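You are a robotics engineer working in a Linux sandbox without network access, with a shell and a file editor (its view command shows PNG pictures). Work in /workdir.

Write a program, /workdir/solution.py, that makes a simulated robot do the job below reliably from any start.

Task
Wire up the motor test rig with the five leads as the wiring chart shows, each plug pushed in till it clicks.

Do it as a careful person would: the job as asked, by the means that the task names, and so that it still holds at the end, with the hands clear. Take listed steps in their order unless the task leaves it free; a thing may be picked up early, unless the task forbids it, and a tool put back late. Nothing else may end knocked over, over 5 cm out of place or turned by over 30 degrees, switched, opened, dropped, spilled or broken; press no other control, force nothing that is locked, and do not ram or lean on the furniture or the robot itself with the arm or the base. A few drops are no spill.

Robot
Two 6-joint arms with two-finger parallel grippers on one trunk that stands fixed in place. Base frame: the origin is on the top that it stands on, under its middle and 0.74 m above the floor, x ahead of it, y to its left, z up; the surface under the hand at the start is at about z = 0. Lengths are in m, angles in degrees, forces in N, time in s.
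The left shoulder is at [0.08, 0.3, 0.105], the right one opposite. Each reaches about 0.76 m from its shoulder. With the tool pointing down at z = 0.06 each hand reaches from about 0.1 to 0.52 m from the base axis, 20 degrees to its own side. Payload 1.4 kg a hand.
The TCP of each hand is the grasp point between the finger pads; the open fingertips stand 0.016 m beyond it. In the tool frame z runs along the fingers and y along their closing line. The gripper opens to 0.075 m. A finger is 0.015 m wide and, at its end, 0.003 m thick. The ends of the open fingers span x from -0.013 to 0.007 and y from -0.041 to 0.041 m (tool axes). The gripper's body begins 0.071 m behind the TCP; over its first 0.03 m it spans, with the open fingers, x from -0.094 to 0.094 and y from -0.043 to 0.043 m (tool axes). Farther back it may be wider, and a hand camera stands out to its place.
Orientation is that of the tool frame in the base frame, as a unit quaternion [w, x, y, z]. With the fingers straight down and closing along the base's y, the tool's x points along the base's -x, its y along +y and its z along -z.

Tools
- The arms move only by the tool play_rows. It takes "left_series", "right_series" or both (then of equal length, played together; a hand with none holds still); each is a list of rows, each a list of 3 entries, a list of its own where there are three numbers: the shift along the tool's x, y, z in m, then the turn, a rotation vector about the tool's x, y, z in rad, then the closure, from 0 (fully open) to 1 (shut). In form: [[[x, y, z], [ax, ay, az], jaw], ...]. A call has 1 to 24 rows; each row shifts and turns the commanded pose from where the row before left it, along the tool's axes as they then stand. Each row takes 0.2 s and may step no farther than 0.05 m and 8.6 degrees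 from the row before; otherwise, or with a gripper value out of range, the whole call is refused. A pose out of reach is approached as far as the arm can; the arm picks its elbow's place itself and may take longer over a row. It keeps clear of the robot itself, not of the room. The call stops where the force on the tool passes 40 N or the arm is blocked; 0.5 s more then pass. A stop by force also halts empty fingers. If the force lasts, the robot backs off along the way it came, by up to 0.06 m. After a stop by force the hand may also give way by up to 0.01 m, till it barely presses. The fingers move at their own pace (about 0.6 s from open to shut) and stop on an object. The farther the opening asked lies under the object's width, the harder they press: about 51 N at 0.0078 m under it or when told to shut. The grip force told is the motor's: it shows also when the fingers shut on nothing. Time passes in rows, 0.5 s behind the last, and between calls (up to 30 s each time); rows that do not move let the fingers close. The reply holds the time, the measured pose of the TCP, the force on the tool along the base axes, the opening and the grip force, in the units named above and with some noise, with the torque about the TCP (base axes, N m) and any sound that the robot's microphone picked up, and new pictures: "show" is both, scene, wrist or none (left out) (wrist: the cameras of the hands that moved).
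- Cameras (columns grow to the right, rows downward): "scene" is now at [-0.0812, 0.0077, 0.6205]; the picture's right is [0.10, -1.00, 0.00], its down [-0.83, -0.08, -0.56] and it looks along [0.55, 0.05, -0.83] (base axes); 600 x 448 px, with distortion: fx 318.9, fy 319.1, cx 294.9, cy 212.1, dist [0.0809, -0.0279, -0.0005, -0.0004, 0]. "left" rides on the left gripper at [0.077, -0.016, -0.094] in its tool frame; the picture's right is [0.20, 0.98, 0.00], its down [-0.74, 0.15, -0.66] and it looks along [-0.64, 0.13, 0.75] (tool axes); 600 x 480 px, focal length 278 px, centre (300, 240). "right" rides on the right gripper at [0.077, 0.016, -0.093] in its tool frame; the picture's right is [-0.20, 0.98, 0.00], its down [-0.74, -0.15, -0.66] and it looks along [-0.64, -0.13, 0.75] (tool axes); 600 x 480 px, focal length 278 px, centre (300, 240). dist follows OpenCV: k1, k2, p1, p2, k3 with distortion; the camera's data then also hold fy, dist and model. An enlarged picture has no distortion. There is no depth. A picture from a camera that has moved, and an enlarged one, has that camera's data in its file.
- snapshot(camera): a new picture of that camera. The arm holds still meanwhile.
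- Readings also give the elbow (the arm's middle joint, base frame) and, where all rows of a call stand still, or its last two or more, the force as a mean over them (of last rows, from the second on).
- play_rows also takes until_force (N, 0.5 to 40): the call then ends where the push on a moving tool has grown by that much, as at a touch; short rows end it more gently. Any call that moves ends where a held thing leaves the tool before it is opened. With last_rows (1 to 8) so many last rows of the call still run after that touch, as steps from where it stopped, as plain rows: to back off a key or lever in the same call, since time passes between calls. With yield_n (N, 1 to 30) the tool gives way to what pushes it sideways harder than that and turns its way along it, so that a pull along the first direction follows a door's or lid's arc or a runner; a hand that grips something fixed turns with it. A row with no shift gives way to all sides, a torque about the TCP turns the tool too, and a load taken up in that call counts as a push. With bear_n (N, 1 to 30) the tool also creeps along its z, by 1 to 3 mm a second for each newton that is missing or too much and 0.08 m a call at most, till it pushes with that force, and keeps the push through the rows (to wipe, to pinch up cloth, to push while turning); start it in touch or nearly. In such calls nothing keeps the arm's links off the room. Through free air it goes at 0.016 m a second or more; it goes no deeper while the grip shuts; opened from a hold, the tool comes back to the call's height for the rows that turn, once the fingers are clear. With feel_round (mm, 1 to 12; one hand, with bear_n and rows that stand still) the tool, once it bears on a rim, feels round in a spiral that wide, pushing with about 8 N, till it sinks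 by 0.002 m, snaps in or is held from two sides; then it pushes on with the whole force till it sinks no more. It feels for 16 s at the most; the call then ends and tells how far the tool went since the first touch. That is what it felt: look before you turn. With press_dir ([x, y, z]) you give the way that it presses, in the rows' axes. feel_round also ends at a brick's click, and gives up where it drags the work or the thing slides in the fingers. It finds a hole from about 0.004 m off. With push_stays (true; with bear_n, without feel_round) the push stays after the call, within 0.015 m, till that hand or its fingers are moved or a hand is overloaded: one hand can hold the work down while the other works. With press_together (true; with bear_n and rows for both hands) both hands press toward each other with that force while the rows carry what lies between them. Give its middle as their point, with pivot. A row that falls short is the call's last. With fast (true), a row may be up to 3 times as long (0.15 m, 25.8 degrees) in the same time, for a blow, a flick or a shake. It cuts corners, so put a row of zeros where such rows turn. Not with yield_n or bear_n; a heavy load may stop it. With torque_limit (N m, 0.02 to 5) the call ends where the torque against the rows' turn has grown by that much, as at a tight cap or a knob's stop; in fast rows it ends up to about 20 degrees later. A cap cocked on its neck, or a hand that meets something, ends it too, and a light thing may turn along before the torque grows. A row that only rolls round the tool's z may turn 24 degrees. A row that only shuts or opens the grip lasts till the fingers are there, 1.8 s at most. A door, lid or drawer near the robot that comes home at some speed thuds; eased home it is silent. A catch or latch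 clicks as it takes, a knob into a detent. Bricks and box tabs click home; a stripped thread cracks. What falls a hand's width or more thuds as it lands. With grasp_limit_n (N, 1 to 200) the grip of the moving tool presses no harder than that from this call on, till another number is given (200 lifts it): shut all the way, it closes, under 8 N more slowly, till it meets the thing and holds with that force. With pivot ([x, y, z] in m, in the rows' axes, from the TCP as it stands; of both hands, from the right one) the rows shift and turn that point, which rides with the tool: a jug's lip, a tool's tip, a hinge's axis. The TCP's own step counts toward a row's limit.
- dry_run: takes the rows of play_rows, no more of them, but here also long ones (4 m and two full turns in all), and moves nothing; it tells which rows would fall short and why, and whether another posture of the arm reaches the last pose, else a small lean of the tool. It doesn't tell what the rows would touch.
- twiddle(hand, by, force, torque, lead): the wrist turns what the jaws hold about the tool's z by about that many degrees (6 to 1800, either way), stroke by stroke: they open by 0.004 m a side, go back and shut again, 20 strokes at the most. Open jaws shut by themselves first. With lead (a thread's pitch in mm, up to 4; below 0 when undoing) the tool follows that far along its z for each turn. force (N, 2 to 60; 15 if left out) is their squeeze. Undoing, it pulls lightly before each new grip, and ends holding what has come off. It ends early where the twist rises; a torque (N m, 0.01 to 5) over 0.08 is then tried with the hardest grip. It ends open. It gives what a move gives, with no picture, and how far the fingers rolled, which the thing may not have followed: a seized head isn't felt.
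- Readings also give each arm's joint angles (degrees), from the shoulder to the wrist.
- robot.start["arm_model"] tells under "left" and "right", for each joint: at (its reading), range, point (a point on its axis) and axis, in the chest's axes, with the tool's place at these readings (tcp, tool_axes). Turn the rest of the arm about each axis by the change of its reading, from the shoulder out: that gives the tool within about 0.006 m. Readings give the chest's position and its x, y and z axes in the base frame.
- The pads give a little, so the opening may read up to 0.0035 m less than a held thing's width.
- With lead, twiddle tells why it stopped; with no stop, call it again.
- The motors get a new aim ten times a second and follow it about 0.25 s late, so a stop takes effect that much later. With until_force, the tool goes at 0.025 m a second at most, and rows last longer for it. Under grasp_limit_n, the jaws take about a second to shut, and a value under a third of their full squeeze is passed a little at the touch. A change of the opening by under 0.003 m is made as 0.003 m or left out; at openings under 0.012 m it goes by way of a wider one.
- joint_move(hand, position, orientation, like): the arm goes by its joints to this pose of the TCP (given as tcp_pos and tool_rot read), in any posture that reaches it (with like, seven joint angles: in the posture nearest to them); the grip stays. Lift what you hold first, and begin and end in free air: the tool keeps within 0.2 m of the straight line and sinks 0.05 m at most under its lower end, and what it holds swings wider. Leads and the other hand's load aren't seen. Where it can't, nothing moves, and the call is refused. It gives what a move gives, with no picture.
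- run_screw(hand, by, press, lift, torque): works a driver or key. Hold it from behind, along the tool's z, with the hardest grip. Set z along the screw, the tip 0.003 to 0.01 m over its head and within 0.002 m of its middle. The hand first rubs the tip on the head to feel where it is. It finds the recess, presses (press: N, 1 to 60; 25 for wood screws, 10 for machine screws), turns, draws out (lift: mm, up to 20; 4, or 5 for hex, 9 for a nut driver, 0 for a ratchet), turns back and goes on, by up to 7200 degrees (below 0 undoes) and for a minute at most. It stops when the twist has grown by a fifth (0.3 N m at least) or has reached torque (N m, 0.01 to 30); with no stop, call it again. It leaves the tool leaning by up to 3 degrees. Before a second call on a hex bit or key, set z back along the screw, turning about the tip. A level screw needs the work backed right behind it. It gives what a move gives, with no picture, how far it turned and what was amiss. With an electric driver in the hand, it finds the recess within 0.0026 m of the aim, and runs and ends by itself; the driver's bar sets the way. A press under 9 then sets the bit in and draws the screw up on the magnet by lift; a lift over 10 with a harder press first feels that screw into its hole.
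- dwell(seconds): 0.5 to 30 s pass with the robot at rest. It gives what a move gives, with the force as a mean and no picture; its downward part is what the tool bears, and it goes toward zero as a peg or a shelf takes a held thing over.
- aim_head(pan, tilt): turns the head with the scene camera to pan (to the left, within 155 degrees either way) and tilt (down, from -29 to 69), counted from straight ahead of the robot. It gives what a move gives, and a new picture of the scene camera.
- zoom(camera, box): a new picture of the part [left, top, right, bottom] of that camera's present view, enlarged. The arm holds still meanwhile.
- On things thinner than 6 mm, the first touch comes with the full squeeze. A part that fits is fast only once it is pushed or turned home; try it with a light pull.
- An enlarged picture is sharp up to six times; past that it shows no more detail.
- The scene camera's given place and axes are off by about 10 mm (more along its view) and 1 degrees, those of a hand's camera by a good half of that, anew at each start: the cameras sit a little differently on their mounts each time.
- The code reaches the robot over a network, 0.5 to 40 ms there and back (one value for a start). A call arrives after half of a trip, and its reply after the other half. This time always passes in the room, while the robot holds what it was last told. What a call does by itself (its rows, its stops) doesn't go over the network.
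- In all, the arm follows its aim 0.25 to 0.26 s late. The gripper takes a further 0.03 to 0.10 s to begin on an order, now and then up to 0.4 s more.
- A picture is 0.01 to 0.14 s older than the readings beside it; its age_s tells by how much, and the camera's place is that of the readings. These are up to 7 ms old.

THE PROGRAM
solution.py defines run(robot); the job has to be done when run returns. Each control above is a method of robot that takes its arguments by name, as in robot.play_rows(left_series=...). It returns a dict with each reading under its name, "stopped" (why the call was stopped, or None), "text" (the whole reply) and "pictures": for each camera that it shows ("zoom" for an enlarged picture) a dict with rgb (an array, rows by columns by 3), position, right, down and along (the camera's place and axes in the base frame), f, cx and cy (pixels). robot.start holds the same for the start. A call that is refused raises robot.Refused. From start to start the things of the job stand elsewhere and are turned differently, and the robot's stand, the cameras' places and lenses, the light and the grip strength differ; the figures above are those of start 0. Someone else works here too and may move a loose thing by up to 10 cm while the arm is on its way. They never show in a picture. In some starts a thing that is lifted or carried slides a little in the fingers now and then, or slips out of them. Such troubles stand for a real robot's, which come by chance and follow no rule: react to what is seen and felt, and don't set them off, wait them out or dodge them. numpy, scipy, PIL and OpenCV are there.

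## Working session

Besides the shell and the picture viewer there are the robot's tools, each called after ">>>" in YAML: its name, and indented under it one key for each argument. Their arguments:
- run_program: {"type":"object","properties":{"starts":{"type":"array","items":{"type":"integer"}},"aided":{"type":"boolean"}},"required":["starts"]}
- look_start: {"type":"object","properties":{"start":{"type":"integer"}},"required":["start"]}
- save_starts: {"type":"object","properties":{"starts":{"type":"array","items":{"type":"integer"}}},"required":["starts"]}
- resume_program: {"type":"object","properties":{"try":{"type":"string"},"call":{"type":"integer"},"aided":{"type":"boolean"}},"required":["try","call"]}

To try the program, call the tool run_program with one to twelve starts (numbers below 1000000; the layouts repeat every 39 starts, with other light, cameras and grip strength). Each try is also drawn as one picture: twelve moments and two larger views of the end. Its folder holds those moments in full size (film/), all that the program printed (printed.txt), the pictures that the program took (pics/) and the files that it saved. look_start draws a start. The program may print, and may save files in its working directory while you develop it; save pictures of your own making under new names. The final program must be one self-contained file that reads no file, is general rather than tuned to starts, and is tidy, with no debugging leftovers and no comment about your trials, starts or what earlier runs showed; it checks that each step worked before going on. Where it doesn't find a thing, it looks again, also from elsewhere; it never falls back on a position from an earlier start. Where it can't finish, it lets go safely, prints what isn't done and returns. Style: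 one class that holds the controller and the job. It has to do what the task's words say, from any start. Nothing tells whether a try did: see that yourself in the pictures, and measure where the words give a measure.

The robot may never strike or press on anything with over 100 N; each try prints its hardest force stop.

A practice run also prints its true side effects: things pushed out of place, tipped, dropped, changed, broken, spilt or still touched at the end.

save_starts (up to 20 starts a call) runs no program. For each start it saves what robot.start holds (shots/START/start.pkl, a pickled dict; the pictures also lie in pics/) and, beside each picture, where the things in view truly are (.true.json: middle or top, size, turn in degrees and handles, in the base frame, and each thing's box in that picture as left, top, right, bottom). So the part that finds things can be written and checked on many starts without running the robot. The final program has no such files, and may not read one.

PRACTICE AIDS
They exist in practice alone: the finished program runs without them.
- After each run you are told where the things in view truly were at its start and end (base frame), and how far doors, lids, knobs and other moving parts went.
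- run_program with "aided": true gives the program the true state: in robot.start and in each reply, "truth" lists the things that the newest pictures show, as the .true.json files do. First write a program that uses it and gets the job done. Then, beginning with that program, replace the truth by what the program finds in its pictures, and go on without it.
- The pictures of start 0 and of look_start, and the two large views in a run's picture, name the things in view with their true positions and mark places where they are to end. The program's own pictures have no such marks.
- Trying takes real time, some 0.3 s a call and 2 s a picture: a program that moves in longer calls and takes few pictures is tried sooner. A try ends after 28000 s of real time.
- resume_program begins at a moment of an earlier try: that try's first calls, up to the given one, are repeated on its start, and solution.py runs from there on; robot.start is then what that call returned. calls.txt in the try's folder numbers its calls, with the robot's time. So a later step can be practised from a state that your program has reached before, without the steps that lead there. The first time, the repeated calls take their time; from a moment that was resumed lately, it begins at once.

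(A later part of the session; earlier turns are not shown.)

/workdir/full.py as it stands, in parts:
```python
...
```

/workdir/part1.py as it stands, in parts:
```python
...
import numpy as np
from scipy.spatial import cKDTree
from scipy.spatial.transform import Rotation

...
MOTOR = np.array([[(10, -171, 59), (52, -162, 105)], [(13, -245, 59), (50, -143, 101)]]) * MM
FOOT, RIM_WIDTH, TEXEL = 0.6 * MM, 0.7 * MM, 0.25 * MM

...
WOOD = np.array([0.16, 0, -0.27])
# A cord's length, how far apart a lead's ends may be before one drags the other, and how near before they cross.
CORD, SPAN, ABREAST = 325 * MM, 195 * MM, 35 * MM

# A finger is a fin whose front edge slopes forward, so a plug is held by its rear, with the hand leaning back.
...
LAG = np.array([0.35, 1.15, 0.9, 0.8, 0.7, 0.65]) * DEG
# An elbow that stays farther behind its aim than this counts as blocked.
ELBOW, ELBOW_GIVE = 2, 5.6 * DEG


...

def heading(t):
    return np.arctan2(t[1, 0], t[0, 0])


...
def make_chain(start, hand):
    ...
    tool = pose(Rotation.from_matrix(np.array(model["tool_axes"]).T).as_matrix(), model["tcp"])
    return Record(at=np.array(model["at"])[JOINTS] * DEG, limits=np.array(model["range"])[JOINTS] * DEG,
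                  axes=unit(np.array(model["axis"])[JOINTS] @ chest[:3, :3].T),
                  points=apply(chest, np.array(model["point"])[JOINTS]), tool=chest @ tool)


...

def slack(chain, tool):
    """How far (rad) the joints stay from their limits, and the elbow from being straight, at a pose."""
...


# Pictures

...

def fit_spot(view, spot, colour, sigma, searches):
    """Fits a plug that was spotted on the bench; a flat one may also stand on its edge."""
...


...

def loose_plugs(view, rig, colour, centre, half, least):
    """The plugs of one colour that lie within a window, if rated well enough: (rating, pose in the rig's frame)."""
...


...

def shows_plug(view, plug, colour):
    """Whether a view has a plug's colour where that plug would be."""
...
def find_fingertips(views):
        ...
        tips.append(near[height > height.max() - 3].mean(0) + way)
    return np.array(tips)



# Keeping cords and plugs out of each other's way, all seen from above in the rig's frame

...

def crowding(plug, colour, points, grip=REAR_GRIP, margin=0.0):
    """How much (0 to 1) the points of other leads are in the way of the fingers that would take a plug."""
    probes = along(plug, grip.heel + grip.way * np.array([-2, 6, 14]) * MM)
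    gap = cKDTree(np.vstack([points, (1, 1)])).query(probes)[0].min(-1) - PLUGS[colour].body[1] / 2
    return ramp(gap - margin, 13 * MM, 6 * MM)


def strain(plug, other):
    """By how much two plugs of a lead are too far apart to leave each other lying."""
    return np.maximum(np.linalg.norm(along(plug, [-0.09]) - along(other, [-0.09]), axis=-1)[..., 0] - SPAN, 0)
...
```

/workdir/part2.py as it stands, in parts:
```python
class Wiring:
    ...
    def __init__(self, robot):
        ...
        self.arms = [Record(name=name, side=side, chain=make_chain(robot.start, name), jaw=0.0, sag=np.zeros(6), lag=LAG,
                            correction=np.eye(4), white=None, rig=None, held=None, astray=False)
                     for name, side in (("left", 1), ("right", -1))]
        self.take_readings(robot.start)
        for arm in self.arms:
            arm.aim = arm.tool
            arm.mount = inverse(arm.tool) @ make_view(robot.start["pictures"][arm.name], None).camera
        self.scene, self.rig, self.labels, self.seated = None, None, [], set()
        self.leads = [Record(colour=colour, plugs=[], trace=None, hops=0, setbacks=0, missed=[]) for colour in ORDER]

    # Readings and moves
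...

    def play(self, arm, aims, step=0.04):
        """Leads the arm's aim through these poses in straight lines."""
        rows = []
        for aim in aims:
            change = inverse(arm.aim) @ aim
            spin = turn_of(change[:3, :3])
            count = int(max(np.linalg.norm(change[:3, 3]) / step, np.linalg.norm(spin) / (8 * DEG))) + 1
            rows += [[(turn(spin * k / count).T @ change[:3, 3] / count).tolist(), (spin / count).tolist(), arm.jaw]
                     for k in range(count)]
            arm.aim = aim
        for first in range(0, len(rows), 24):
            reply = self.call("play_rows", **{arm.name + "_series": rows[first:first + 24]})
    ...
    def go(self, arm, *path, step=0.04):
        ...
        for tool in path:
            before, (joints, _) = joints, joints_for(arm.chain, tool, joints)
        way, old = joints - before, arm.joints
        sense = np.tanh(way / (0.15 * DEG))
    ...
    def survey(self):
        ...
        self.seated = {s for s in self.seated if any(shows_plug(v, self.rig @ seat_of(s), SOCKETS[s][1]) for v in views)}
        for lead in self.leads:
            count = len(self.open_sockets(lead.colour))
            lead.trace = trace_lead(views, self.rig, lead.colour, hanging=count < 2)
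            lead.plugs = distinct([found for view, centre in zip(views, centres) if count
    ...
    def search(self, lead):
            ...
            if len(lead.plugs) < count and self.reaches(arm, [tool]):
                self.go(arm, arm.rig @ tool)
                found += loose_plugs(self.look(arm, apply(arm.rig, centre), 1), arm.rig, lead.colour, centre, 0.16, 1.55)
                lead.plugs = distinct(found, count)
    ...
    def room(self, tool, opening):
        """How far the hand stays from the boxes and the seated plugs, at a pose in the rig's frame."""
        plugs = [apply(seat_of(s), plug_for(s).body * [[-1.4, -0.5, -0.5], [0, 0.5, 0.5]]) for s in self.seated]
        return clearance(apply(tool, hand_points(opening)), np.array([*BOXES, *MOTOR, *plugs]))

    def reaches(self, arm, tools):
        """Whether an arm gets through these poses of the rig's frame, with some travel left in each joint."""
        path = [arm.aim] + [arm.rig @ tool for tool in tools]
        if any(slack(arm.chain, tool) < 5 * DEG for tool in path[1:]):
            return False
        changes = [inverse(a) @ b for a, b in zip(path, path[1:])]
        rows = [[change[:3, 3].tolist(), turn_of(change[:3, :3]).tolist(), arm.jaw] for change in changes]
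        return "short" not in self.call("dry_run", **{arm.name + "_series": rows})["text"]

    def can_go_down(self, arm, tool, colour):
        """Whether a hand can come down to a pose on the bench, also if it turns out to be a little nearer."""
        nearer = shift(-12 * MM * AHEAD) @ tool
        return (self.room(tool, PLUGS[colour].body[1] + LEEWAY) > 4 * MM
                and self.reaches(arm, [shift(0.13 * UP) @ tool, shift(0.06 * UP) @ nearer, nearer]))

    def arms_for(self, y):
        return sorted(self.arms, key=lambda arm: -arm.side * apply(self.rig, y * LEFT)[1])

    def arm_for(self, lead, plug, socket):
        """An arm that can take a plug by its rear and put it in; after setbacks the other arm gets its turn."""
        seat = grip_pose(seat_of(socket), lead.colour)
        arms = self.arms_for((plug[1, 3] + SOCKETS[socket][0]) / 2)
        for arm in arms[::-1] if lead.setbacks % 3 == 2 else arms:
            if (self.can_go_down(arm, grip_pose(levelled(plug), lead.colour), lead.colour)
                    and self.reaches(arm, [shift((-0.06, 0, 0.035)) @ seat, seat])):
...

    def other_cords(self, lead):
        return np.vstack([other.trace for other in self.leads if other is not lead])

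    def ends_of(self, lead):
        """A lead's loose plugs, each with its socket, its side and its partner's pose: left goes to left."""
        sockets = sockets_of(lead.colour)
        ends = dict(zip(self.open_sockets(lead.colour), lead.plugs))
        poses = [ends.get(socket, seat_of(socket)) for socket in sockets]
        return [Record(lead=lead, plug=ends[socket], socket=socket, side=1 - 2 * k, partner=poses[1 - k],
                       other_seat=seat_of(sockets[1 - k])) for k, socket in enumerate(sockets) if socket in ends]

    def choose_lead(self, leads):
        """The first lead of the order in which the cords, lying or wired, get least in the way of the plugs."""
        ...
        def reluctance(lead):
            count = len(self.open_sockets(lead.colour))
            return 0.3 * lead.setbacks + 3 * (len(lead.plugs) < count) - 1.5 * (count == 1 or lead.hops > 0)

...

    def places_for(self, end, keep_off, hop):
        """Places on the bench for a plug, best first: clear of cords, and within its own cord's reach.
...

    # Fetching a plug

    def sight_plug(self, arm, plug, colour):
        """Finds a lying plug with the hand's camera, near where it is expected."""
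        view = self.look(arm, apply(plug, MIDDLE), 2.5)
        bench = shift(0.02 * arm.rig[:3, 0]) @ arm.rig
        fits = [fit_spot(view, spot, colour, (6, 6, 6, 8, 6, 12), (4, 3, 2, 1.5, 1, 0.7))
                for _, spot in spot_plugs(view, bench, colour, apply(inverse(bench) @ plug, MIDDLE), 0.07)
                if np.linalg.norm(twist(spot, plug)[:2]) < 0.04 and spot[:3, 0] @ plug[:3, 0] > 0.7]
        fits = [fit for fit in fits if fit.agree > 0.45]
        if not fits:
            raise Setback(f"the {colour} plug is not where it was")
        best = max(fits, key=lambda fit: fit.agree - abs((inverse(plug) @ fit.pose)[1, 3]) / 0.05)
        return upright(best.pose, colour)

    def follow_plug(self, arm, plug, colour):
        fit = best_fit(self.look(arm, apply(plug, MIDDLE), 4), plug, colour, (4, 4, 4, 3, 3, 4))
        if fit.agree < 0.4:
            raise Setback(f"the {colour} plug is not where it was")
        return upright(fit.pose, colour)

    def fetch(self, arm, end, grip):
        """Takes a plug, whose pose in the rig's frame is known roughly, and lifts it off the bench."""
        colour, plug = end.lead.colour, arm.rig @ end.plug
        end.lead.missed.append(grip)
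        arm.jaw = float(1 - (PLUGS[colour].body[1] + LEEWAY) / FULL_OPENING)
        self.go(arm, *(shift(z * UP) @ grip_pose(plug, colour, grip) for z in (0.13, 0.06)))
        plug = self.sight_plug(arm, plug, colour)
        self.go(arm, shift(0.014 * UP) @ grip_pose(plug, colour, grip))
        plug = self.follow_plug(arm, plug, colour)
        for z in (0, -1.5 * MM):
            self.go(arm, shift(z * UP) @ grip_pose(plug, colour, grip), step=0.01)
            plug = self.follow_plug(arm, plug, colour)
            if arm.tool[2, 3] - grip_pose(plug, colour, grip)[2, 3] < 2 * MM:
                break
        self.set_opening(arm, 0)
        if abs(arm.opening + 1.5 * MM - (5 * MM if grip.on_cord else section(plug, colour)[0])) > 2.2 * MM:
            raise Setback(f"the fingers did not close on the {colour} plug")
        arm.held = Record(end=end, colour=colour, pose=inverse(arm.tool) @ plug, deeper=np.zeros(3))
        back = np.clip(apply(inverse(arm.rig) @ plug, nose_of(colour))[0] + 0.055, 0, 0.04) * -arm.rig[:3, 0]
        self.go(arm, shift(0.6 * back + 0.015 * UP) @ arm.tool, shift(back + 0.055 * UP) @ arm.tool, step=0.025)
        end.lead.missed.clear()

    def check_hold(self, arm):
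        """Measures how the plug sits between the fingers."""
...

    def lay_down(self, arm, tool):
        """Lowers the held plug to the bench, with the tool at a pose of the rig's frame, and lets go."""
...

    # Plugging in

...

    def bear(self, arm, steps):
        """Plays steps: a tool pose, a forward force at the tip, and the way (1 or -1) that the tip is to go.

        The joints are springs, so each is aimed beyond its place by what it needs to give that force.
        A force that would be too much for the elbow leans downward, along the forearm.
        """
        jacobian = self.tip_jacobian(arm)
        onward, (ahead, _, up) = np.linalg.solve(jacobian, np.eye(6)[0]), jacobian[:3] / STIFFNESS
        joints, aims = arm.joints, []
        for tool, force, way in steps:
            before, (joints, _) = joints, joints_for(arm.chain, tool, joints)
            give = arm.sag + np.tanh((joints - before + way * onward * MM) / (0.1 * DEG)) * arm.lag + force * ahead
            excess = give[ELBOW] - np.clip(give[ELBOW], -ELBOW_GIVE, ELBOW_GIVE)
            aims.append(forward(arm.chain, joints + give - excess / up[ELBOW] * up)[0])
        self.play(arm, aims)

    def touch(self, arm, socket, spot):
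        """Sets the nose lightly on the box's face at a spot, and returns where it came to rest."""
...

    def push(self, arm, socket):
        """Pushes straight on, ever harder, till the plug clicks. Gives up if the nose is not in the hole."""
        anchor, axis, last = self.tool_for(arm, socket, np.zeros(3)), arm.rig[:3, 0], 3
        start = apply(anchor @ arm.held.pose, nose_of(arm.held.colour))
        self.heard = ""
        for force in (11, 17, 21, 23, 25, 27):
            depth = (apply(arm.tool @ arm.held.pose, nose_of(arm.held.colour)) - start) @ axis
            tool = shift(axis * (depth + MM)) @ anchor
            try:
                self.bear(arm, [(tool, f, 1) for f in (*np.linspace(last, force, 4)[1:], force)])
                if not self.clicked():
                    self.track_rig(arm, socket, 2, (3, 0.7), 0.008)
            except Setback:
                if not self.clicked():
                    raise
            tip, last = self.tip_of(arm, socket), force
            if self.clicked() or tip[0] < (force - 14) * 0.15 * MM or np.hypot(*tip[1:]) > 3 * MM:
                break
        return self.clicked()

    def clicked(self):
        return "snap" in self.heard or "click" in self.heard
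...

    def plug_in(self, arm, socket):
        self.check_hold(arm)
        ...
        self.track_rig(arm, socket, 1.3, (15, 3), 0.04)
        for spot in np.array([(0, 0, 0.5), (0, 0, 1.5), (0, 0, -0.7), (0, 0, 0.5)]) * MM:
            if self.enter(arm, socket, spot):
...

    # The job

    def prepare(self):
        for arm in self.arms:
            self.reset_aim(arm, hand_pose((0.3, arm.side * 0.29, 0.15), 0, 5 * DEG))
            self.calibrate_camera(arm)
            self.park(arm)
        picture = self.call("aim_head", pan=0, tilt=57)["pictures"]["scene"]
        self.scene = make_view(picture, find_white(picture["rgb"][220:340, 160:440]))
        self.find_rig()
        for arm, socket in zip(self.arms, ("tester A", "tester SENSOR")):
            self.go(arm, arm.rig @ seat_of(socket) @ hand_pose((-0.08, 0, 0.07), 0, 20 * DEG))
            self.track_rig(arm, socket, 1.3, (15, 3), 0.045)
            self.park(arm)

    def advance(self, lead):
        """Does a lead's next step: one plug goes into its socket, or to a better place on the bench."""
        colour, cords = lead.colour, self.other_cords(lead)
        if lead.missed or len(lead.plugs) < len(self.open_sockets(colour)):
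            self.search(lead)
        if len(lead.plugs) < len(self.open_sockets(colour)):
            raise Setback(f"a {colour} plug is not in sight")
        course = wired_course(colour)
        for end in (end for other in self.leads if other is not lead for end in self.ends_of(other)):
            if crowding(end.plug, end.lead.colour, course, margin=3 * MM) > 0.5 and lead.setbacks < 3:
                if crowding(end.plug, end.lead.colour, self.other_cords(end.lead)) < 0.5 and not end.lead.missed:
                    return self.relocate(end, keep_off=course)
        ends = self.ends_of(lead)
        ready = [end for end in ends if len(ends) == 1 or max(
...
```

```bash
cd /workdir && grep -E "EXP|#" runs/040_start24/dev.txt | cut -c1-260
```

```text
 410    # ['stopped in row 4 (left hand): the arm was blocked; the commanded pose is now the measured one']
 410 EXP 5.6 (10, 15, 21, 21)  stopped in row 4 (left hand): the arm was blocked F [-0.3  0.7 -0.1] err [0. 0. 0. 0. 0. 0.] tip [ -1.7   0.3 -12.9]
 420 EXP 5.2 (10, 15, 21, 21) ok F [-17.4  -0.3  -1.3] err [ -0.9  -0.1  -5.  -17.2   2.8   0.2] tip [ 3.2  3.8 -8.2]
 430 EXP 9 (10, 15, 21, 22, 15, 10) ok F [-8.9  0.4 -2.6] err [-0.7 -0.1 -3.1 -9.6  1.5 -0.3] tip [ 2.   1.3 -7.3]
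 440 EXP 9 (10, 15, 21, 23, 23, 23, 15, 10) ok F [-9.   0.1 -3.5] err [-0.5 -0.3 -3.1 -9.7  1.5 -0. ] tip [ 1.7  2.8 -8. ]
 450 EXP 9 (10, 15, 21, 23, 24, 25, 26, 15, 10) ok F [-9.2 -0.8 -2.9] err [-0.6 -0.1 -3.1 -9.6  1.8  0. ] tip [ 1.6  1.4 -7.3]
 460 EXP 9 (10, 15, 20, 24, 24.5, 25, 25.5, 26, 26.5, 27, 15, 10) ok F [-9.7  0.7 -2.6] err [-0.5 -0.3 -3.2 -9.3  1.6  0.1] tip [ 2.   2.4 -8.5]
 470 EXP 5.2 (10, 15, 21, 25, 25, 25) ok F [-20.8   0.4   2.8] err [ -1.3   0.6  -4.5 -19.4   3.3   0.3] tip [ 3.7  3.5 -6.2]
```

```bash
cd /workdir && cp part1.py tmp/part1_ctx5.py && cp part2.py tmp/part2_ctx5.py && python3 - <<'E'
s=open('part1.py').read()
def rep(a,b,cnt=1):
    global s
    assert s.count(a)==cnt,(a,s.count(a))
    s=s.replace(a,b)
rep("from scipy.spatial import cKDTree\n","from scipy.optimize import least_squares\nfrom scipy.spatial import cKDTree\n")
rep('''# An elbow that stays farther behind its aim than this counts as blocked.
ELBOW, ELBOW_GIVE = 2, 5.6 * DEG
''','''# How far the joints are kept from their limits, and the elbow from being straight.
RESERVE = np.array([3, 3, 12, 3, 3, 3]) * DEG
''')
rep('''def heading(t):''','''def waypoints(start, ends, step, angle):
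    """Poses along straight lines through some poses, no farther apart than a step and an angle."""
    for end in ends:
        change = twist(start, end)
        count = int(max(np.linalg.norm(change[:3]) / step, np.linalg.norm(change[3:]) / angle)) + 1
        for share in np.arange(1, count + 1) / count:
            yield pose(turn(share * change[3:]) @ start[:3, :3], start[:3, 3] + share * change[:3])
        start = end


def heading(t):''')
rep('''    return Record(at=np.array(model["at"])[JOINTS] * DEG, limits=np.array(model["range"])[JOINTS] * DEG,
''','''    low, high = np.array(model["range"])[JOINTS].T * DEG
    return Record(at=np.array(model["at"])[JOINTS] * DEG, low=low + RESERVE, high=high - RESERVE,
''')
a=s.index('def slack(chain, tool):'); b=s.index('# Pictures')
s=s[:a]+'''def joints_within(chain, tool, joints):
    """Joint angles within their range that reach a pose, or else its place with the hand turned as little as may be."""
    exact, miss = joints_for(chain, tool, joints)
    if miss < 1e-4 and (chain.low < exact).all() and (exact < chain.high).all():
        return exact
    return least_squares(lambda angles: twist(forward(chain, angles)[0], tool) * np.repeat((1, 0.03), 3),
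                         np.clip(joints, chain.low + 1e-6, chain.high - 1e-6), bounds=(chain.low, chain.high)).x


def slack(chain, tool):
    """How far (rad) the joints stay within their range at a pose."""
    joints, miss = joints_for(chain, tool, chain.at)
    return np.minimum(joints - chain.low, chain.high - joints).min() if miss < 1e-4 else -1.0


'''+s[b:]
a=s.index('def fit_spot('); b=s.index('def loose_plugs(')
s=s[:a]+'''def toppled(plug, colour):
    """The pose of a flat plug after a quarter turn on the bench."""
    width, height = section(plug, colour)
    return shift((width - height) / 2 * UP) @ plug @ pose(turn(np.pi / 2 * AHEAD))


def fit_spot(view, spot, colour, sigma, searches):
    """Fits a plug that was spotted on the bench; a flat one may also stand on its edge."""
    fit = fit_plug(view, spot, colour, sigma, searches)
    if PLUGS[colour] is not ROUND and fit.agree < 0.9:
        other = fit_plug(view, toppled(spot, colour), colour, sigma, searches)
        fit = other if other.agree > fit.agree + 0.08 else fit
    return fit


def centred(view, plug, colour, reach):
    """A plug's pose, shifted across the line of sight to where the view shows its body and boot best."""
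    depth = apply(view.to_camera @ plug, MIDDLE)[2]
    size = np.array(view.rgb.shape[1::-1]) // 4
    masks = {look: np.zeros(size[::-1], np.float32) for look in (colour, "rubber")}
    for vertices, look in plug_parts(colour):
        if look in masks:
            cv2.fillConvexPoly(masks[look], np.round(hull_of(view, plug, vertices).uv / 4).astype(np.int32), 1.0)
    masks[colour] *= 1 - masks["rubber"]
    masks[colour] -= 0.6 * cv2.dilate(masks[colour], np.ones((7, 7))) * (1 - masks[colour])
    small, pad = cv2.resize(view.soft, size.tolist(), interpolation=cv2.INTER_AREA), int(reach * view.f / depth / 4) + 1
    score = sum(cv2.matchTemplate(np.pad(likeness(small, view.white, look).astype(np.float32), pad), mask, cv2.TM_CCORR)
                for look, mask in masks.items())
    offset = np.array(np.unravel_index(score.argmax(), score.shape))[::-1] - pad
    return shift(view.camera[:3, :2] @ offset * 4 * depth / view.f) @ plug


def best_fit(view, start, colour, sigma, reach=0.0):
    """Fits a plug from a few guesses round the expected pose, till one is well confirmed."""
    best = None
    for offset in np.array([(0, 0, 0), (3, 0, 1), (-3, 0, -1), (0, 0, 2), (0, 0, -2), (0, 2, 0), (0, -2, 0)]) * MM:
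        for guess in [start, centred(view, start, colour, reach)] if reach else [start]:
            fit = fit_plug(view, guess @ shift(offset), colour, sigma, (2.5, 2, 1.5, 1, 0.7, 0.5))
            best = fit if best is None or fit.agree > best.agree else best
        if best.agree > 0.9:
            break
    return best


'''+s[b:]
rep('''def shows_plug(''','''def find_clutter(views, rig):
    """Boxes round the broad red things beside the rig, such as the scrap tray."""
    x, y = np.meshgrid(np.arange(-0.3, 0.2, 2 * MM), np.arange(-0.65, 0.55, 2 * MM))
    mask = np.zeros(x.shape, np.uint8)
    for view in views:
        uv = pixels(view, rig, np.stack([x, y, 0 * x + TRAY_HEIGHT], -1))
        mask |= (likeness(sample(view.soft, uv), view.white, "red") > 0.4) & in_picture(view, uv) & (abs(y + 0.03) > 0.26)
    count, regions = cv2.connectedComponents(cv2.morphologyEx(mask, cv2.MORPH_OPEN, np.ones((14, 14))))
    return [[(x[at].min(), y[at].min(), 0), (x[at].max(), y[at].max(), TRAY_HEIGHT)]
            for at in (regions == k for k in range(1, count))]


def shows_plug(''')
rep('''FOOT, RIM_WIDTH, TEXEL = 0.6 * MM, 0.7 * MM, 0.25 * MM''','''FOOT, RIM_WIDTH, TEXEL, TRAY_HEIGHT = 0.6 * MM, 0.7 * MM, 0.25 * MM, 30 * MM''')
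rep('''    return np.array(tips)



''','''    return np.array(tips)


''')
a=s.index('def crowding('); b=s.index('def strain(')
s=s[:a]+'''def crowding(plug, colour, points, grip=REAR_GRIP, margin=0.0):
    """How much (0 to 1) the points of other leads are in the way of the fingers that would take a plug."""
    middles = along(plug, grip.heel + grip.way * np.array([0, 4.5, 9]) * MM)
    across = plug[..., None, 1::-1, 0] * (-1, 1) * (PLUGS[colour].body[1] / 2 + 4.5 * MM)
    probes = np.concatenate([middles + side * across for side in (-1, 0, 1)], -2)
    return ramp(cKDTree(np.vstack([points, (1, 1)])).query(probes)[0].min(-1) - margin, 8 * MM, 2 * MM)


'''+s[b:]
open('part1.py','w').write(s)

s=open('part2.py').read()
rep('''                            correction=np.eye(4), white=None, rig=None, held=None, astray=False)''',
'''                            correction=np.eye(4), white=None, offset=np.zeros(3), skew=np.eye(3), rig=None, held=None,
                            astray=False)''')
rep('''        self.scene, self.rig, self.labels, self.seated = None, None, [], set()
        self.leads = [Record(colour=colour, plugs=[], trace=None, hops=0, setbacks=0, missed=[]) for colour in ORDER]
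''','''        self.scene, self.rig, self.floor, self.labels, self.clutter, self.seated = None, None, None, [], [], set()
        self.leads = [Record(colour=colour, plugs=[], trace=None, moves=0, setbacks=0, tries=[]) for colour in ORDER]
''')
a=s.index('    def play(self'); b=s.index('        for first in range(0, len(rows), 24):')
s=s[:a]+'''    def play(self, arm, aims, step=0.04):
        """Leads the arm's aim through these poses in straight lines, as far as the joints allow."""
        joints, path, rows = arm.joints, [], []
        for tool in waypoints(arm.aim, aims, step, 7.5 * DEG):
            joints = joints_within(arm.chain, tool, joints)
            path.append(forward(arm.chain, joints)[0])
        for tool in waypoints(arm.aim, path, 0.048, 8.4 * DEG):
            change, arm.aim = inverse(arm.aim) @ tool, tool
            rows.append([change[:3, 3].tolist(), turn_of(change[:3, :3]).tolist(), arm.jaw])
'''+s[b:]
rep('''            before, (joints, _) = joints, joints_for(arm.chain, tool, joints)
        way, old''','''            before, joints = joints, joints_within(arm.chain, tool, joints)
        way, old''')
rep('''        for arm in self.arms:
            arm.rig = shift(-self.rig[2, 3] * UP) @ levelled(self.rig)
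''','''        self.floor = shift(-self.rig[2, 3] * UP) @ levelled(self.rig)

    def placed(self, arm, target):
        """A pose of the rig's frame near a hand, in that arm's readings: these are off by an offset and a skew."""
        target = self.floor @ target
        return pose(arm.skew @ target[:3, :3], target[:3, 3] + arm.offset)

    def whereabouts(self, arm, reading):
        return inverse(self.floor) @ pose(arm.skew.T @ reading[:3, :3], reading[:3, 3] - arm.offset)

    def expect_rig(self, arm):
        arm.rig = arm.tool @ inverse(self.whereabouts(arm, arm.tool))

    def locate_rig(self, arm, socket, trust):
        """Finds the rig with a hand's camera, and learns from it by how much that arm's readings are off."""
        self.expect_rig(arm)
        self.track_rig(arm, socket, 1.3, (15, 3), 0.045)
        error = twist(self.placed(arm, inverse(arm.rig) @ arm.tool), arm.tool)
        arm.offset, arm.skew = arm.offset + trust * error[:3], turn(trust * error[3:]) @ arm.skew
''')
rep('''        for lead in self.leads:
            count = len(self.open_sockets(lead.colour))
''','''        self.clutter = find_clutter(views, self.rig)
        for lead in self.leads:
            count = len(self.open_sockets(lead.colour))
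''')
rep('''                self.go(arm, arm.rig @ tool)
''','''                self.go(arm, self.placed(arm, tool))
                self.expect_rig(arm)
''')
rep('''np.array([*BOXES, *MOTOR, *plugs]))''','''np.array([*BOXES, *MOTOR, *plugs, *self.clutter]))''')
rep('''        """How far the hand stays from the boxes and the seated plugs, at a pose in the rig's frame."""''',
'''        """How far the hand stays from the boxes, the seated plugs and the clutter, at a pose in the rig's frame."""''')
a=s.index('    def reaches(self'); b=s.index('    def other_cords(')
s=s[:a]+'''    def reaches(self, arm, tools):
        """Whether an arm reaches these poses of the rig's frame, clear of itself and with some travel left."""
        path = [arm.aim] + [self.placed(arm, tool) for tool in tools]
        if any(slack(arm.chain, tool) < 2 * DEG for tool in path[1:]):
            return False
        changes = [inverse(a) @ b for a, b in zip(path, path[1:])]
        rows = [[change[:3, 3].tolist(), turn_of(change[:3, :3]).tolist(), arm.jaw] for change in changes]
        return "short" not in self.call("dry_run", **{arm.name + "_series": rows})["text"]

    def can_go_down(self, arm, tool, colour, doubt=7 * MM):
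        """Whether a hand can come down to a pose on the bench, also if it turns out to be a little nearer."""
        nearer = shift(-doubt * AHEAD) @ tool
        return (self.room(tool, PLUGS[colour].body[1] + LEEWAY) > 2 * MM
                and self.reaches(arm, [shift(0.03 * UP) @ tool, shift(0.03 * UP) @ nearer, nearer]))

    def serves(self, arm, socket):
        """Whether an arm has the reach to push a plug into a socket."""
        seat = self.placed(arm, grip_pose(seat_of(socket), SOCKETS[socket][1]))
        return slack(arm.chain, seat) > 2 * DEG and np.linalg.norm((seat[:3, 3] - arm.chain.points[0])[:2]) < 0.545

    def arms_for(self, y):
        return sorted(self.arms, key=lambda arm: -arm.side * apply(self.rig, y * LEFT)[1])

'''+s[b:]
a=s.index('    def ends_of('); b=s.index('    def choose_lead(')
s=s[:a]+'''    def ends_of(self, lead):
        """Each loose plug of a lead with each socket that it may go into, its partner's pose and its side of that."""
        sockets = self.open_sockets(lead.colour)
        poses = lead.plugs + [seat_of(socket) for socket in sockets_of(lead.colour) if socket not in sockets]
        return [Record(lead=lead, plug=plug, socket=socket, partner=partner,
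                       side=np.sign((along(plug, [-0.04]) - along(partner, [-0.04]))[0, 1]))
                for plug, partner in zip(lead.plugs, poses[::-1]) for socket in sockets]

'''+s[b:]
rep('''(count == 1 or lead.hops > 0)''','''(count == 1 or lead.moves > 0)''')
a=s.index('    def places_for('); b=s.index('    # Fetching a plug')
s=s[:a]+'''    def upset(self, end):
        """What it costs to put a lead's first plug in: it may drag or cross its partner, or make that cross later."""
        sockets = self.open_sockets(end.lead.colour)
        if len(sockets) == 1:
            return 0.0
        seat, swapped = seat_of(end.socket), end.socket != sockets[int(end.side < 0)]
        other = sockets[1 - sockets.index(end.socket)]
        stranded = not any(self.serves(arm, other) and slack(arm.chain, self.placed(
            arm, grip_pose(pose(pos=end.partner[:3, 3]), end.lead.colour))) > 0 for arm in self.arms)
        return (min(strain(seat, end.partner) / 0.02, 4) + 2.5 * ramp(crossing(seat, end.partner, end.side), 0.01, 0.05)
                + swapped * (0.7 if plug_for(end.socket) is ROUND else 2.0) + 0.5 * stranded)

    def choose_move(self, lead):
        """The best end, arm and grip. Only a plug that is held by its rear can go in; any other is just moved."""
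        cords, options = self.other_cords(lead), []
        for end in self.ends_of(lead):
            cost = self.upset(end) + abs(end.plug[1, 3] - SOCKETS[end.socket][0]) + 1.5 * on_edge(end.partner)
            tries = [t for t in lead.tries if np.linalg.norm(twist(t.plug, end.plug)[:2]) < 0.012]
            for arm, grip in itertools.product(self.arms, GRIPS):
                direct = grip is REAR_GRIP and self.serves(arm, end.socket) and not on_edge(end.plug)
                across = -arm.side * apply(self.floor, (end.plug[1, 3] + SOCKETS[end.socket][0]) / 2 * LEFT)[1]
                options.append((cost + across + 2 * crowding(end.plug, lead.colour, cords, grip)
                                + (0 if direct else 1.1 + 0.4 * lead.moves + 0.6 * grip.on_cord + 0.01 * GRIPS.index(grip))
                                + sum(0.55 * (t.grip.heel == grip.heel) + 0.25 * (t.arm is arm) for t in tries)
                                + sum(0.15 for t in lead.tries if t.arm is arm and t.socket == end.socket), end, arm, grip))
        for _, end, arm, grip in sorted(options, key=lambda option: option[0]):
            if self.can_go_down(arm, grip_pose(end.plug, lead.colour, grip), lead.colour):
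                return end, arm, grip
        raise Setback(f"no arm can take a {lead.colour} plug")

    def places_for(self, end):
        """Places on the bench for a plug, best first. It comes to lie pointing away from the bend of its cord."""
        colour, bend = end.lead.colour, along(end.partner, [-BEND])[0]
        x, y = (grid.ravel() for grid in np.meshgrid(np.arange(-0.2, -0.04, 0.008), np.arange(-0.36, 0.27, 0.008)))
        yaw = np.arctan2(y - bend[1], x - bend[0])
        places = np.tile(np.eye(4), (len(x), 1, 1))
        places[:, :3, :3] = turn(np.outer(yaw, UP))
        places[:, :3, 3] = np.stack([x, y, 0 * x + PLUGS[colour].body[2] / 2], 1)
        cords = np.vstack([self.other_cords(end.lead), along(end.partner, np.arange(-0.06, 0.01, 0.004))])
        cost = (sum(weight * crowding(places, colour, cords, margin=margin * MM) for weight, margin in ((2, 3), (1, 9), (0.5, 16)))
                + 0.5 * crowding(places, colour, cords, GRIPS[12]) + strain(places, end.partner) / 0.05
                + crossing(places, end.partner, end.side) / 0.02 + ((np.hypot(x - bend[0], y - bend[1]) - 0.19) / 0.06) ** 2
                + (yaw / (70 * DEG)) ** 2 + ((x + 0.065) / 0.09) ** 2 + abs(y - SOCKETS[end.socket][0]) / 0.3
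                + sum(0.5 * ramp(np.hypot(x - t.plug[0, 3], y - t.plug[1, 3]), 0.03, 0.01) for t in end.lead.tries))
        for _ in range(30):
            k = cost.argmin()
            yield places[k]
            cost[np.hypot(x - x[k], y - y[k]) < 0.018] = np.inf

    def drop_off(self, arm):
        """The tool's pose for leaving the held plug where it can be taken again. One on its edge is to tip over."""
        held, fallback = arm.held, None
        rolls = np.array((-48, 48) if held.standing else (0,))[::1 if held.end.lead.moves % 4 < 2 else -1] * DEG
        for place, roll in itertools.product(self.places_for(held.end), rolls):
            tool = shift(abs(roll) * 0.011 * UP) @ place @ pose(turn(roll * AHEAD)) @ grip_pose(np.eye(4), held.colour, held.grip)
            if apply(tool, hand_points(0.03))[:, 2].min() > -6 * MM and self.can_go_down(arm, tool, held.colour):
                if any(self.serves(other, held.end.socket) and self.can_go_down(
                        other, grip_pose(place, held.colour), held.colour, 25 * MM) for other in self.arms):
                    return tool
                fallback = tool if fallback is None else fallback
        return fallback

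'''+s[b:]
a=s.index('    def sight_plug('); b=s.index('    def check_hold(')
s=s[:a]+'''    def sight_plug(self, arm, plug, colour):
        """Finds a lying plug with the hand's camera, near where it is expected."""
        view, sigma = self.look(arm, apply(plug, MIDDLE), 2.5), (6, 6, 6, 8, 6, 12)
        bench = shift(0.02 * arm.rig[:3, 0]) @ arm.rig
        spots = [spot for _, spot in spot_plugs(view, bench, colour, apply(inverse(bench) @ plug, MIDDLE), 0.06)
                 if np.linalg.norm(twist(spot, plug)[:2]) < 0.03 and spot[:3, 0] @ plug[:3, 0] > 0.7]
        fits = [fit_spot(view, spot, colour, sigma, (4, 3, 2, 1.5, 1, 0.7)) for spot in spots]
        best = max(fits + [best_fit(view, plug, colour, sigma, 0.012)],
                   key=lambda fit: fit.agree - abs((inverse(plug) @ fit.pose)[1, 3]) / 0.08)
        if best.agree < 0.45:
            raise Setback(f"the {colour} plug is not where it was")
        return upright(best.pose, colour)

    def follow_plug(self, arm, plug, colour):
        view, sigma = self.look(arm, apply(plug, MIDDLE), 4), (4, 4, 4, 3, 3, 4)
        fit = best_fit(view, plug, colour, sigma, 0.01)
        if PLUGS[colour] is not ROUND and fit.agree < 0.7:
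            other = best_fit(view, toppled(plug, colour), colour, (4, 4, 4, 10, 3, 4), 0.01)
            fit = other if other.agree > fit.agree + 0.15 else fit
        if fit.agree < 0.4:
            raise Setback(f"the {colour} plug is not where it was")
        return upright(fit.pose, colour)

    def fetch(self, arm, end, grip):
        """Takes a plug, whose pose in the rig's frame is known roughly, and lifts it off the bench."""
        colour = end.lead.colour
        end.lead.tries.append(Record(plug=end.plug, socket=end.socket, arm=arm, grip=grip))
        arm.jaw = float(1 - (PLUGS[colour].body[1] + LEEWAY) / FULL_OPENING)
        self.go(arm, *(self.placed(arm, shift(z * UP) @ grip_pose(end.plug, colour, grip)) for z in (0.13, 0.06)))
        self.expect_rig(arm)
        plug = self.sight_plug(arm, arm.rig @ end.plug, colour)
        self.go(arm, shift(0.014 * UP) @ grip_pose(plug, colour, grip))
        plug = self.follow_plug(arm, plug, colour)
        for z in (0, -1.5 * MM):
            self.go(arm, shift(z * UP) @ grip_pose(plug, colour, grip), step=0.01)
            plug = self.follow_plug(arm, plug, colour)
            if arm.tool[2, 3] - grip_pose(plug, colour, grip)[2, 3] < 2 * MM:
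                break
        self.set_opening(arm, 0)
        if abs(arm.opening + 1.5 * MM - (5 * MM if grip.on_cord else section(plug, colour)[0])) > 2.2 * MM:
            raise Setback(f"the fingers did not close on the {colour} plug")
        arm.held = Record(end=end, colour=colour, grip=grip, pose=inverse(arm.tool) @ plug, deeper=np.zeros(3),
                          standing=on_edge(plug) and not grip.on_cord)
        error = twist(self.placed(arm, end.plug), plug)[:3]
        arm.offset = arm.offset + 0.5 * error * (np.linalg.norm(error) < 0.012)
        back = np.clip(apply(self.whereabouts(arm, plug), nose_of(colour))[0] + 0.055, 0, 0.04) * -arm.rig[:3, 0]
        self.go(arm, shift(0.6 * back + 0.015 * UP) @ arm.tool, shift(back + 0.055 * UP) @ arm.tool, step=0.025)

'''+s[b:]
a=s.index('    def lay_down('); b=s.index('    # Plugging in')
s=s[:a]+'''    def way_out(self, arm):
        """A pose of the rig's frame that takes the held plug up and clear of the boxes' sides."""
        now = self.whereabouts(arm, arm.tool)
        return shift((min(-0.06 - now[0, 3], 0), 0, max(0.08 - now[2, 3], 0))) @ now

    def lay_down(self, arm):
        """Lays the held plug down in a good place on the bench."""
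        arm.held.end.lead.moves += 1
        tool = self.drop_off(arm)
        if tool is not None:
            path = [self.way_out(arm), shift(0.06 * UP) @ tool, shift(3 * MM * UP) @ tool]
            self.go(arm, *(self.placed(arm, tool) for tool in path), step=0.03)
        self.let_go(arm)

    def let_go(self, arm):
        arm.held = None
        self.set_opening(arm, arm.opening + LEEWAY)
        self.go(arm, shift(0.035 * UP - 0.008 * AHEAD) @ arm.tool)

'''+s[b:]
a=s.index('    def bear('); b=s.index('    def touch(')
s=s[:a]+'''    def bear(self, arm, steps):
        """Plays steps: a tool pose, a forward force at the tip, and the way (1 or -1) that the tip is to go.

        The joints are springs, so each is aimed beyond its place by what it needs to give that force.
        """
        jacobian = self.tip_jacobian(arm)
        onward, joints, aims = np.linalg.solve(jacobian, np.eye(6)[0]), arm.joints, []
        for tool, force, way in steps:
            before, (joints, _) = joints, joints_for(arm.chain, tool, joints)
            friction = np.tanh((joints - before + way * onward * MM) / (0.1 * DEG)) * arm.lag
            aims.append(forward(arm.chain, joints + arm.sag + friction + force * jacobian[0] / STIFFNESS)[0])
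        self.play(arm, aims)

'''+s[b:]
a=s.index('    def push('); b=s.index('    def clicked(')
s=s[:a]+'''    def push(self, arm, socket):
        """Pushes straight on in ever harder strokes, till the plug clicks. Gives up if the nose is not in the hole."""
        anchor, axis = self.tool_for(arm, socket, np.zeros(3)), arm.rig[:3, 0]
        start = apply(anchor @ arm.held.pose, nose_of(arm.held.colour))
        self.heard = ""
        for forces in STROKES:
            depth = (apply(arm.tool @ arm.held.pose, nose_of(arm.held.colour)) - start) @ axis
            try:
                self.bear(arm, [(shift(axis * (depth + MM)) @ anchor, force, 1) for force in forces])
                if not self.clicked():
                    self.track_rig(arm, socket, 2, (3, 0.7), 0.008)
            except Setback as setback:
                if self.clicked() or "blocked" in str(setback):
                    break
                raise
            tip = self.tip_of(arm, socket)
            if self.clicked() or tip[0] < (min(max(forces), 17) - 14) * 0.15 * MM or np.hypot(*tip[1:]) > 3 * MM:
                break
        return self.clicked()

'''+s[b:]
a=s.index('    def plug_in('); b=s.index('        for spot in np.array([(0, 0, 0.5)')
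s=s[:a]+'''    def carry(self, arm, end):
        """Brings the held plug before its socket. It goes high over its partner, so that the cord turns over freely."""
        seat, start = seat_of(end.socket), self.way_out(arm)
        ys = start[1, 3], end.partner[1, 3], (end.partner[1, 3] + seat[1, 3]) / 2
        arch = [shift((-0.07, y, 0.14)) for y in ys] if crossing(seat, end.partner, end.side) > ABREAST else []
        plugs = arch + [seat @ shift(tip - nose_of(end.lead.colour)) for tip in np.array([(-50, 0, 35), (-42, 0, 15)]) * MM]
        self.go(arm, *(self.placed(arm, tool) for tool in [start] + [plug @ inverse(arm.held.pose) for plug in plugs]))

    def plug_in(self, arm, end):
        socket = end.socket
        self.check_hold(arm)
        self.carry(arm, end)
        self.locate_rig(arm, socket, 0.4)
'''+s[b:]
a=s.index('    # The job')
s=s[:a]+'''    # The job

    def prepare(self, pan):
        """Gets to know both arms' cameras and where the rig stands."""
        for arm in self.arms:
            self.reset_aim(arm, hand_pose((0.3, arm.side * 0.29, 0.15), 0, 5 * DEG))
            self.calibrate_camera(arm)
            self.park(arm)
        picture = self.call("aim_head", pan=pan, tilt=57)["pictures"]["scene"]
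        self.scene = make_view(picture, find_white(picture["rgb"][220:340, 160:440]))
        self.find_rig()
        for arm, socket in zip(self.arms, ("tester A", "tester SENSOR")):
            self.go(arm, self.placed(arm, seat_of(socket) @ hand_pose((-0.08, 0, 0.07), 0, 20 * DEG)))
            self.locate_rig(arm, socket, 1.0)
            self.park(arm)

    def advance(self, lead):
        """Does a lead's next step: one plug goes into its socket, or to a better place on the bench."""
        count = len(self.open_sockets(lead.colour))
        if lead.tries or len(lead.plugs) < count:
            self.search(lead)
        if len(lead.plugs) < count:
            raise Setback(f"a {lead.colour} plug is not in sight")
        end, arm, grip = self.choose_move(lead)
        self.fetch(arm, end, grip)
        if grip is REAR_GRIP and self.serves(arm, end.socket) and not arm.held.standing:
            self.plug_in(arm, end)
            lead.tries, lead.moves = [], 0
        else:
            self.lay_down(arm)

    def clear_away(self, arm):
        """Lays down what the hand still holds, and takes the hand out of the way."""
        if arm.held and arm.opening > 2 * MM:
            plug = self.whereabouts(arm, arm.tool @ arm.held.pose)
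            if plug[0, 3] > -0.025 and abs(plug[2, 3] - SOCKET_Z) < 0.012:
                self.attempt(self.back_out, arm)
            self.attempt(self.lay_down, arm)
        if arm.held or arm.opening < PLUGS["red"].body[1] or arm.tool[2, 3] < 0.04:
            self.attempt(self.let_go, arm)
        if not self.attempt(self.park, arm):
            self.attempt(self.park, arm)

    def attempt(self, action, *arguments):
        try:
            action(*arguments)
        except Setback as setback:
            print(setback)
            return False
        return True

    def step(self):
        """Surveys the bench and does one step. Tells whether anything was left to try."""
        self.survey()
        leads = [lead for lead in self.leads if self.open_sockets(lead.colour) and lead.setbacks < 8]
        if leads:
            lead = self.choose_lead(leads)
            lead.setbacks += not self.attempt(self.advance, lead)
            for arm in self.arms:
                self.clear_away(arm)
        return bool(leads)

    def run(self):
        if any(self.attempt(self.prepare, pan) for pan in (0, 8, -8)):
            for _ in range(40):
                if not self.step():
                    break
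        if self.open_sockets():
            print("not plugged in:", ", ".join(self.open_sockets()))
'''
open('part2.py','w').write(s)
s=open('part1.py').read()
rep('''# A cord's length, how far apart a lead's ends may be before one drags the other, and how near before they cross.
CORD, SPAN, ABREAST = 325 * MM, 195 * MM, 35 * MM
''','''# A cord's length, and how far behind its plugs it bends round.
CORD, BEND = 325 * MM, 215 * MM
# How far apart a lead's ends may be before one drags the other, and how near before they cross.
SPAN, ABREAST = 195 * MM, 35 * MM
''')
rep('''RESERVE = np.array([3, 3, 12, 3, 3, 3]) * DEG
''','''RESERVE = np.array([3, 3, 12, 3, 3, 3]) * DEG
# The force (N) in each row of a push's strokes. A stroke eases off at its end, or the arm would count as blocked.
STROKES = [(6, 8, 11, 11), (13, 15, 17, 17, 17, 16)] + [(18, 20, *[peak] * 4, 19, 16) for peak in (22, 25, 28)]
''')
open('part1.py','w').write(s)
s=open('spy.py').read()
rep('''before(Wiring,'lay_down',lambda s,arm,tool:log('LAY',arm.name,show(tool)))
before(Wiring,'plug_in',lambda s,arm,socket:(log('PLUG IN',arm.name,socket),save(s)))
before(Wiring,'relocate',lambda s,end,**k:log('RELOCATE',end.lead.colour,end.socket,'hop' if k.get('hop') else 'clear' if 'keep_off' in k else ''))
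''','''wrap(Wiring,'drop_off',lambda r,s,arm:log('LAY',arm.name,r is not None and short(r@inverse(grip_pose(np.eye(4),arm.held.colour,arm.held.grip)))))
before(Wiring,'plug_in',lambda s,arm,end:(log('PLUG IN',arm.name,end.socket,'flip' if crossing(seat_of(end.socket),end.partner,end.side)>ABREAST else ''),save(s)))
wrap(Wiring,'locate_rig',lambda r,s,arm,*a:log('   offset',arm.name,arm.offset*1e3,turn_of(arm.skew)/DEG))
''')
rep("""'grip %.0f %d %.0f'%(grip.heel*1e3,grip.way,grip.tilt/DEG)))""","""'grip %.0f %d %.0f'%(grip.heel*1e3,grip.way,grip.tilt/DEG),'to',end.socket))""")
rep("""    cv2.putText(im,str(N[0])""","""    for lo,hi in s.clutter: cv2.rectangle(tr,P(lo),P(hi),(255,0,255),1)
    cv2.putText(im,str(N[0])""")
open('spy.py','w').write(s)
E
cat part1.py part2.py > job.py && cp full.py solution.py && python3 -m pyflakes job.py 2>&1 | head; cat > t14.py <<'E'
from spy import *
import spy
job.best_fit=job.best_fit.__wrapped__
import re
nums=lambda s:[float(x) for x in re.findall(r'-?\d+\.?\d*',s)]
ims=[]
for d,n,c in (('24',165,'red'),('24',197,'red'),('24',320,'orange'),('2',297,'white'),('28',264,'orange'),('28',439,'orange')):
    v=load_view(f'runs/038_start{d}/views/{n:04d}.pkl')
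    l=[l for l in open(f'runs/038_start{d}/dev.txt') if l.split()[0]==str(n) and ' plug ' in l][0]; q=nums(l)[2:]
    p=pose(Rotation.from_euler('xyz',q[3:6],degrees=True).as_matrix(),np.array(q[:3])*MM)
    p=levelled(v.tool@inverse(grip_pose(np.eye(4),c))); p=shift(-0.014*UP)@p
    t=time.time(); f=job.best_fit(v,p,c,(4,4,4,3,3,4),0.01); s=''
    if c=='white':
        g=job.best_fit(v,toppled(p,c),c,(4,4,4,10,3,4),0.01); s=g.agree; f=g
    print(d,n,c,'%.2f'%f.agree,s,twist(p,f.pose)*([1e3]*3+[57.3]*3),'%.2f s'%(time.time()-t))
E
python3 t14.py
```

```text
python3.13: No module named pyflakes
24 165 red 0.96  [-1.3  4.9  0.4 -0.3 -1.4  0.4] 0.08 s
24 197 red 0.96  [-1.1  6.3  1.4 -0.5 -1.3  0.5] 0.07 s
24 320 orange 0.64  [-2.   5.2 -0.  -0.6 -1.3  0.5] 0.42 s
2 297 white 0.52 0.5194805194805194 [-8.5  0.6 -2.3 68.1 32.8 -0.8] 1.15 s
28 264 orange 0.94  [-0.2 -4.6 -0.5  0.   0.1  0.1] 0.05 s
28 439 orange 0.93  [-0.9 -5.7 -1.4 -0.  -0.3 -0.2] 0.05 s
```

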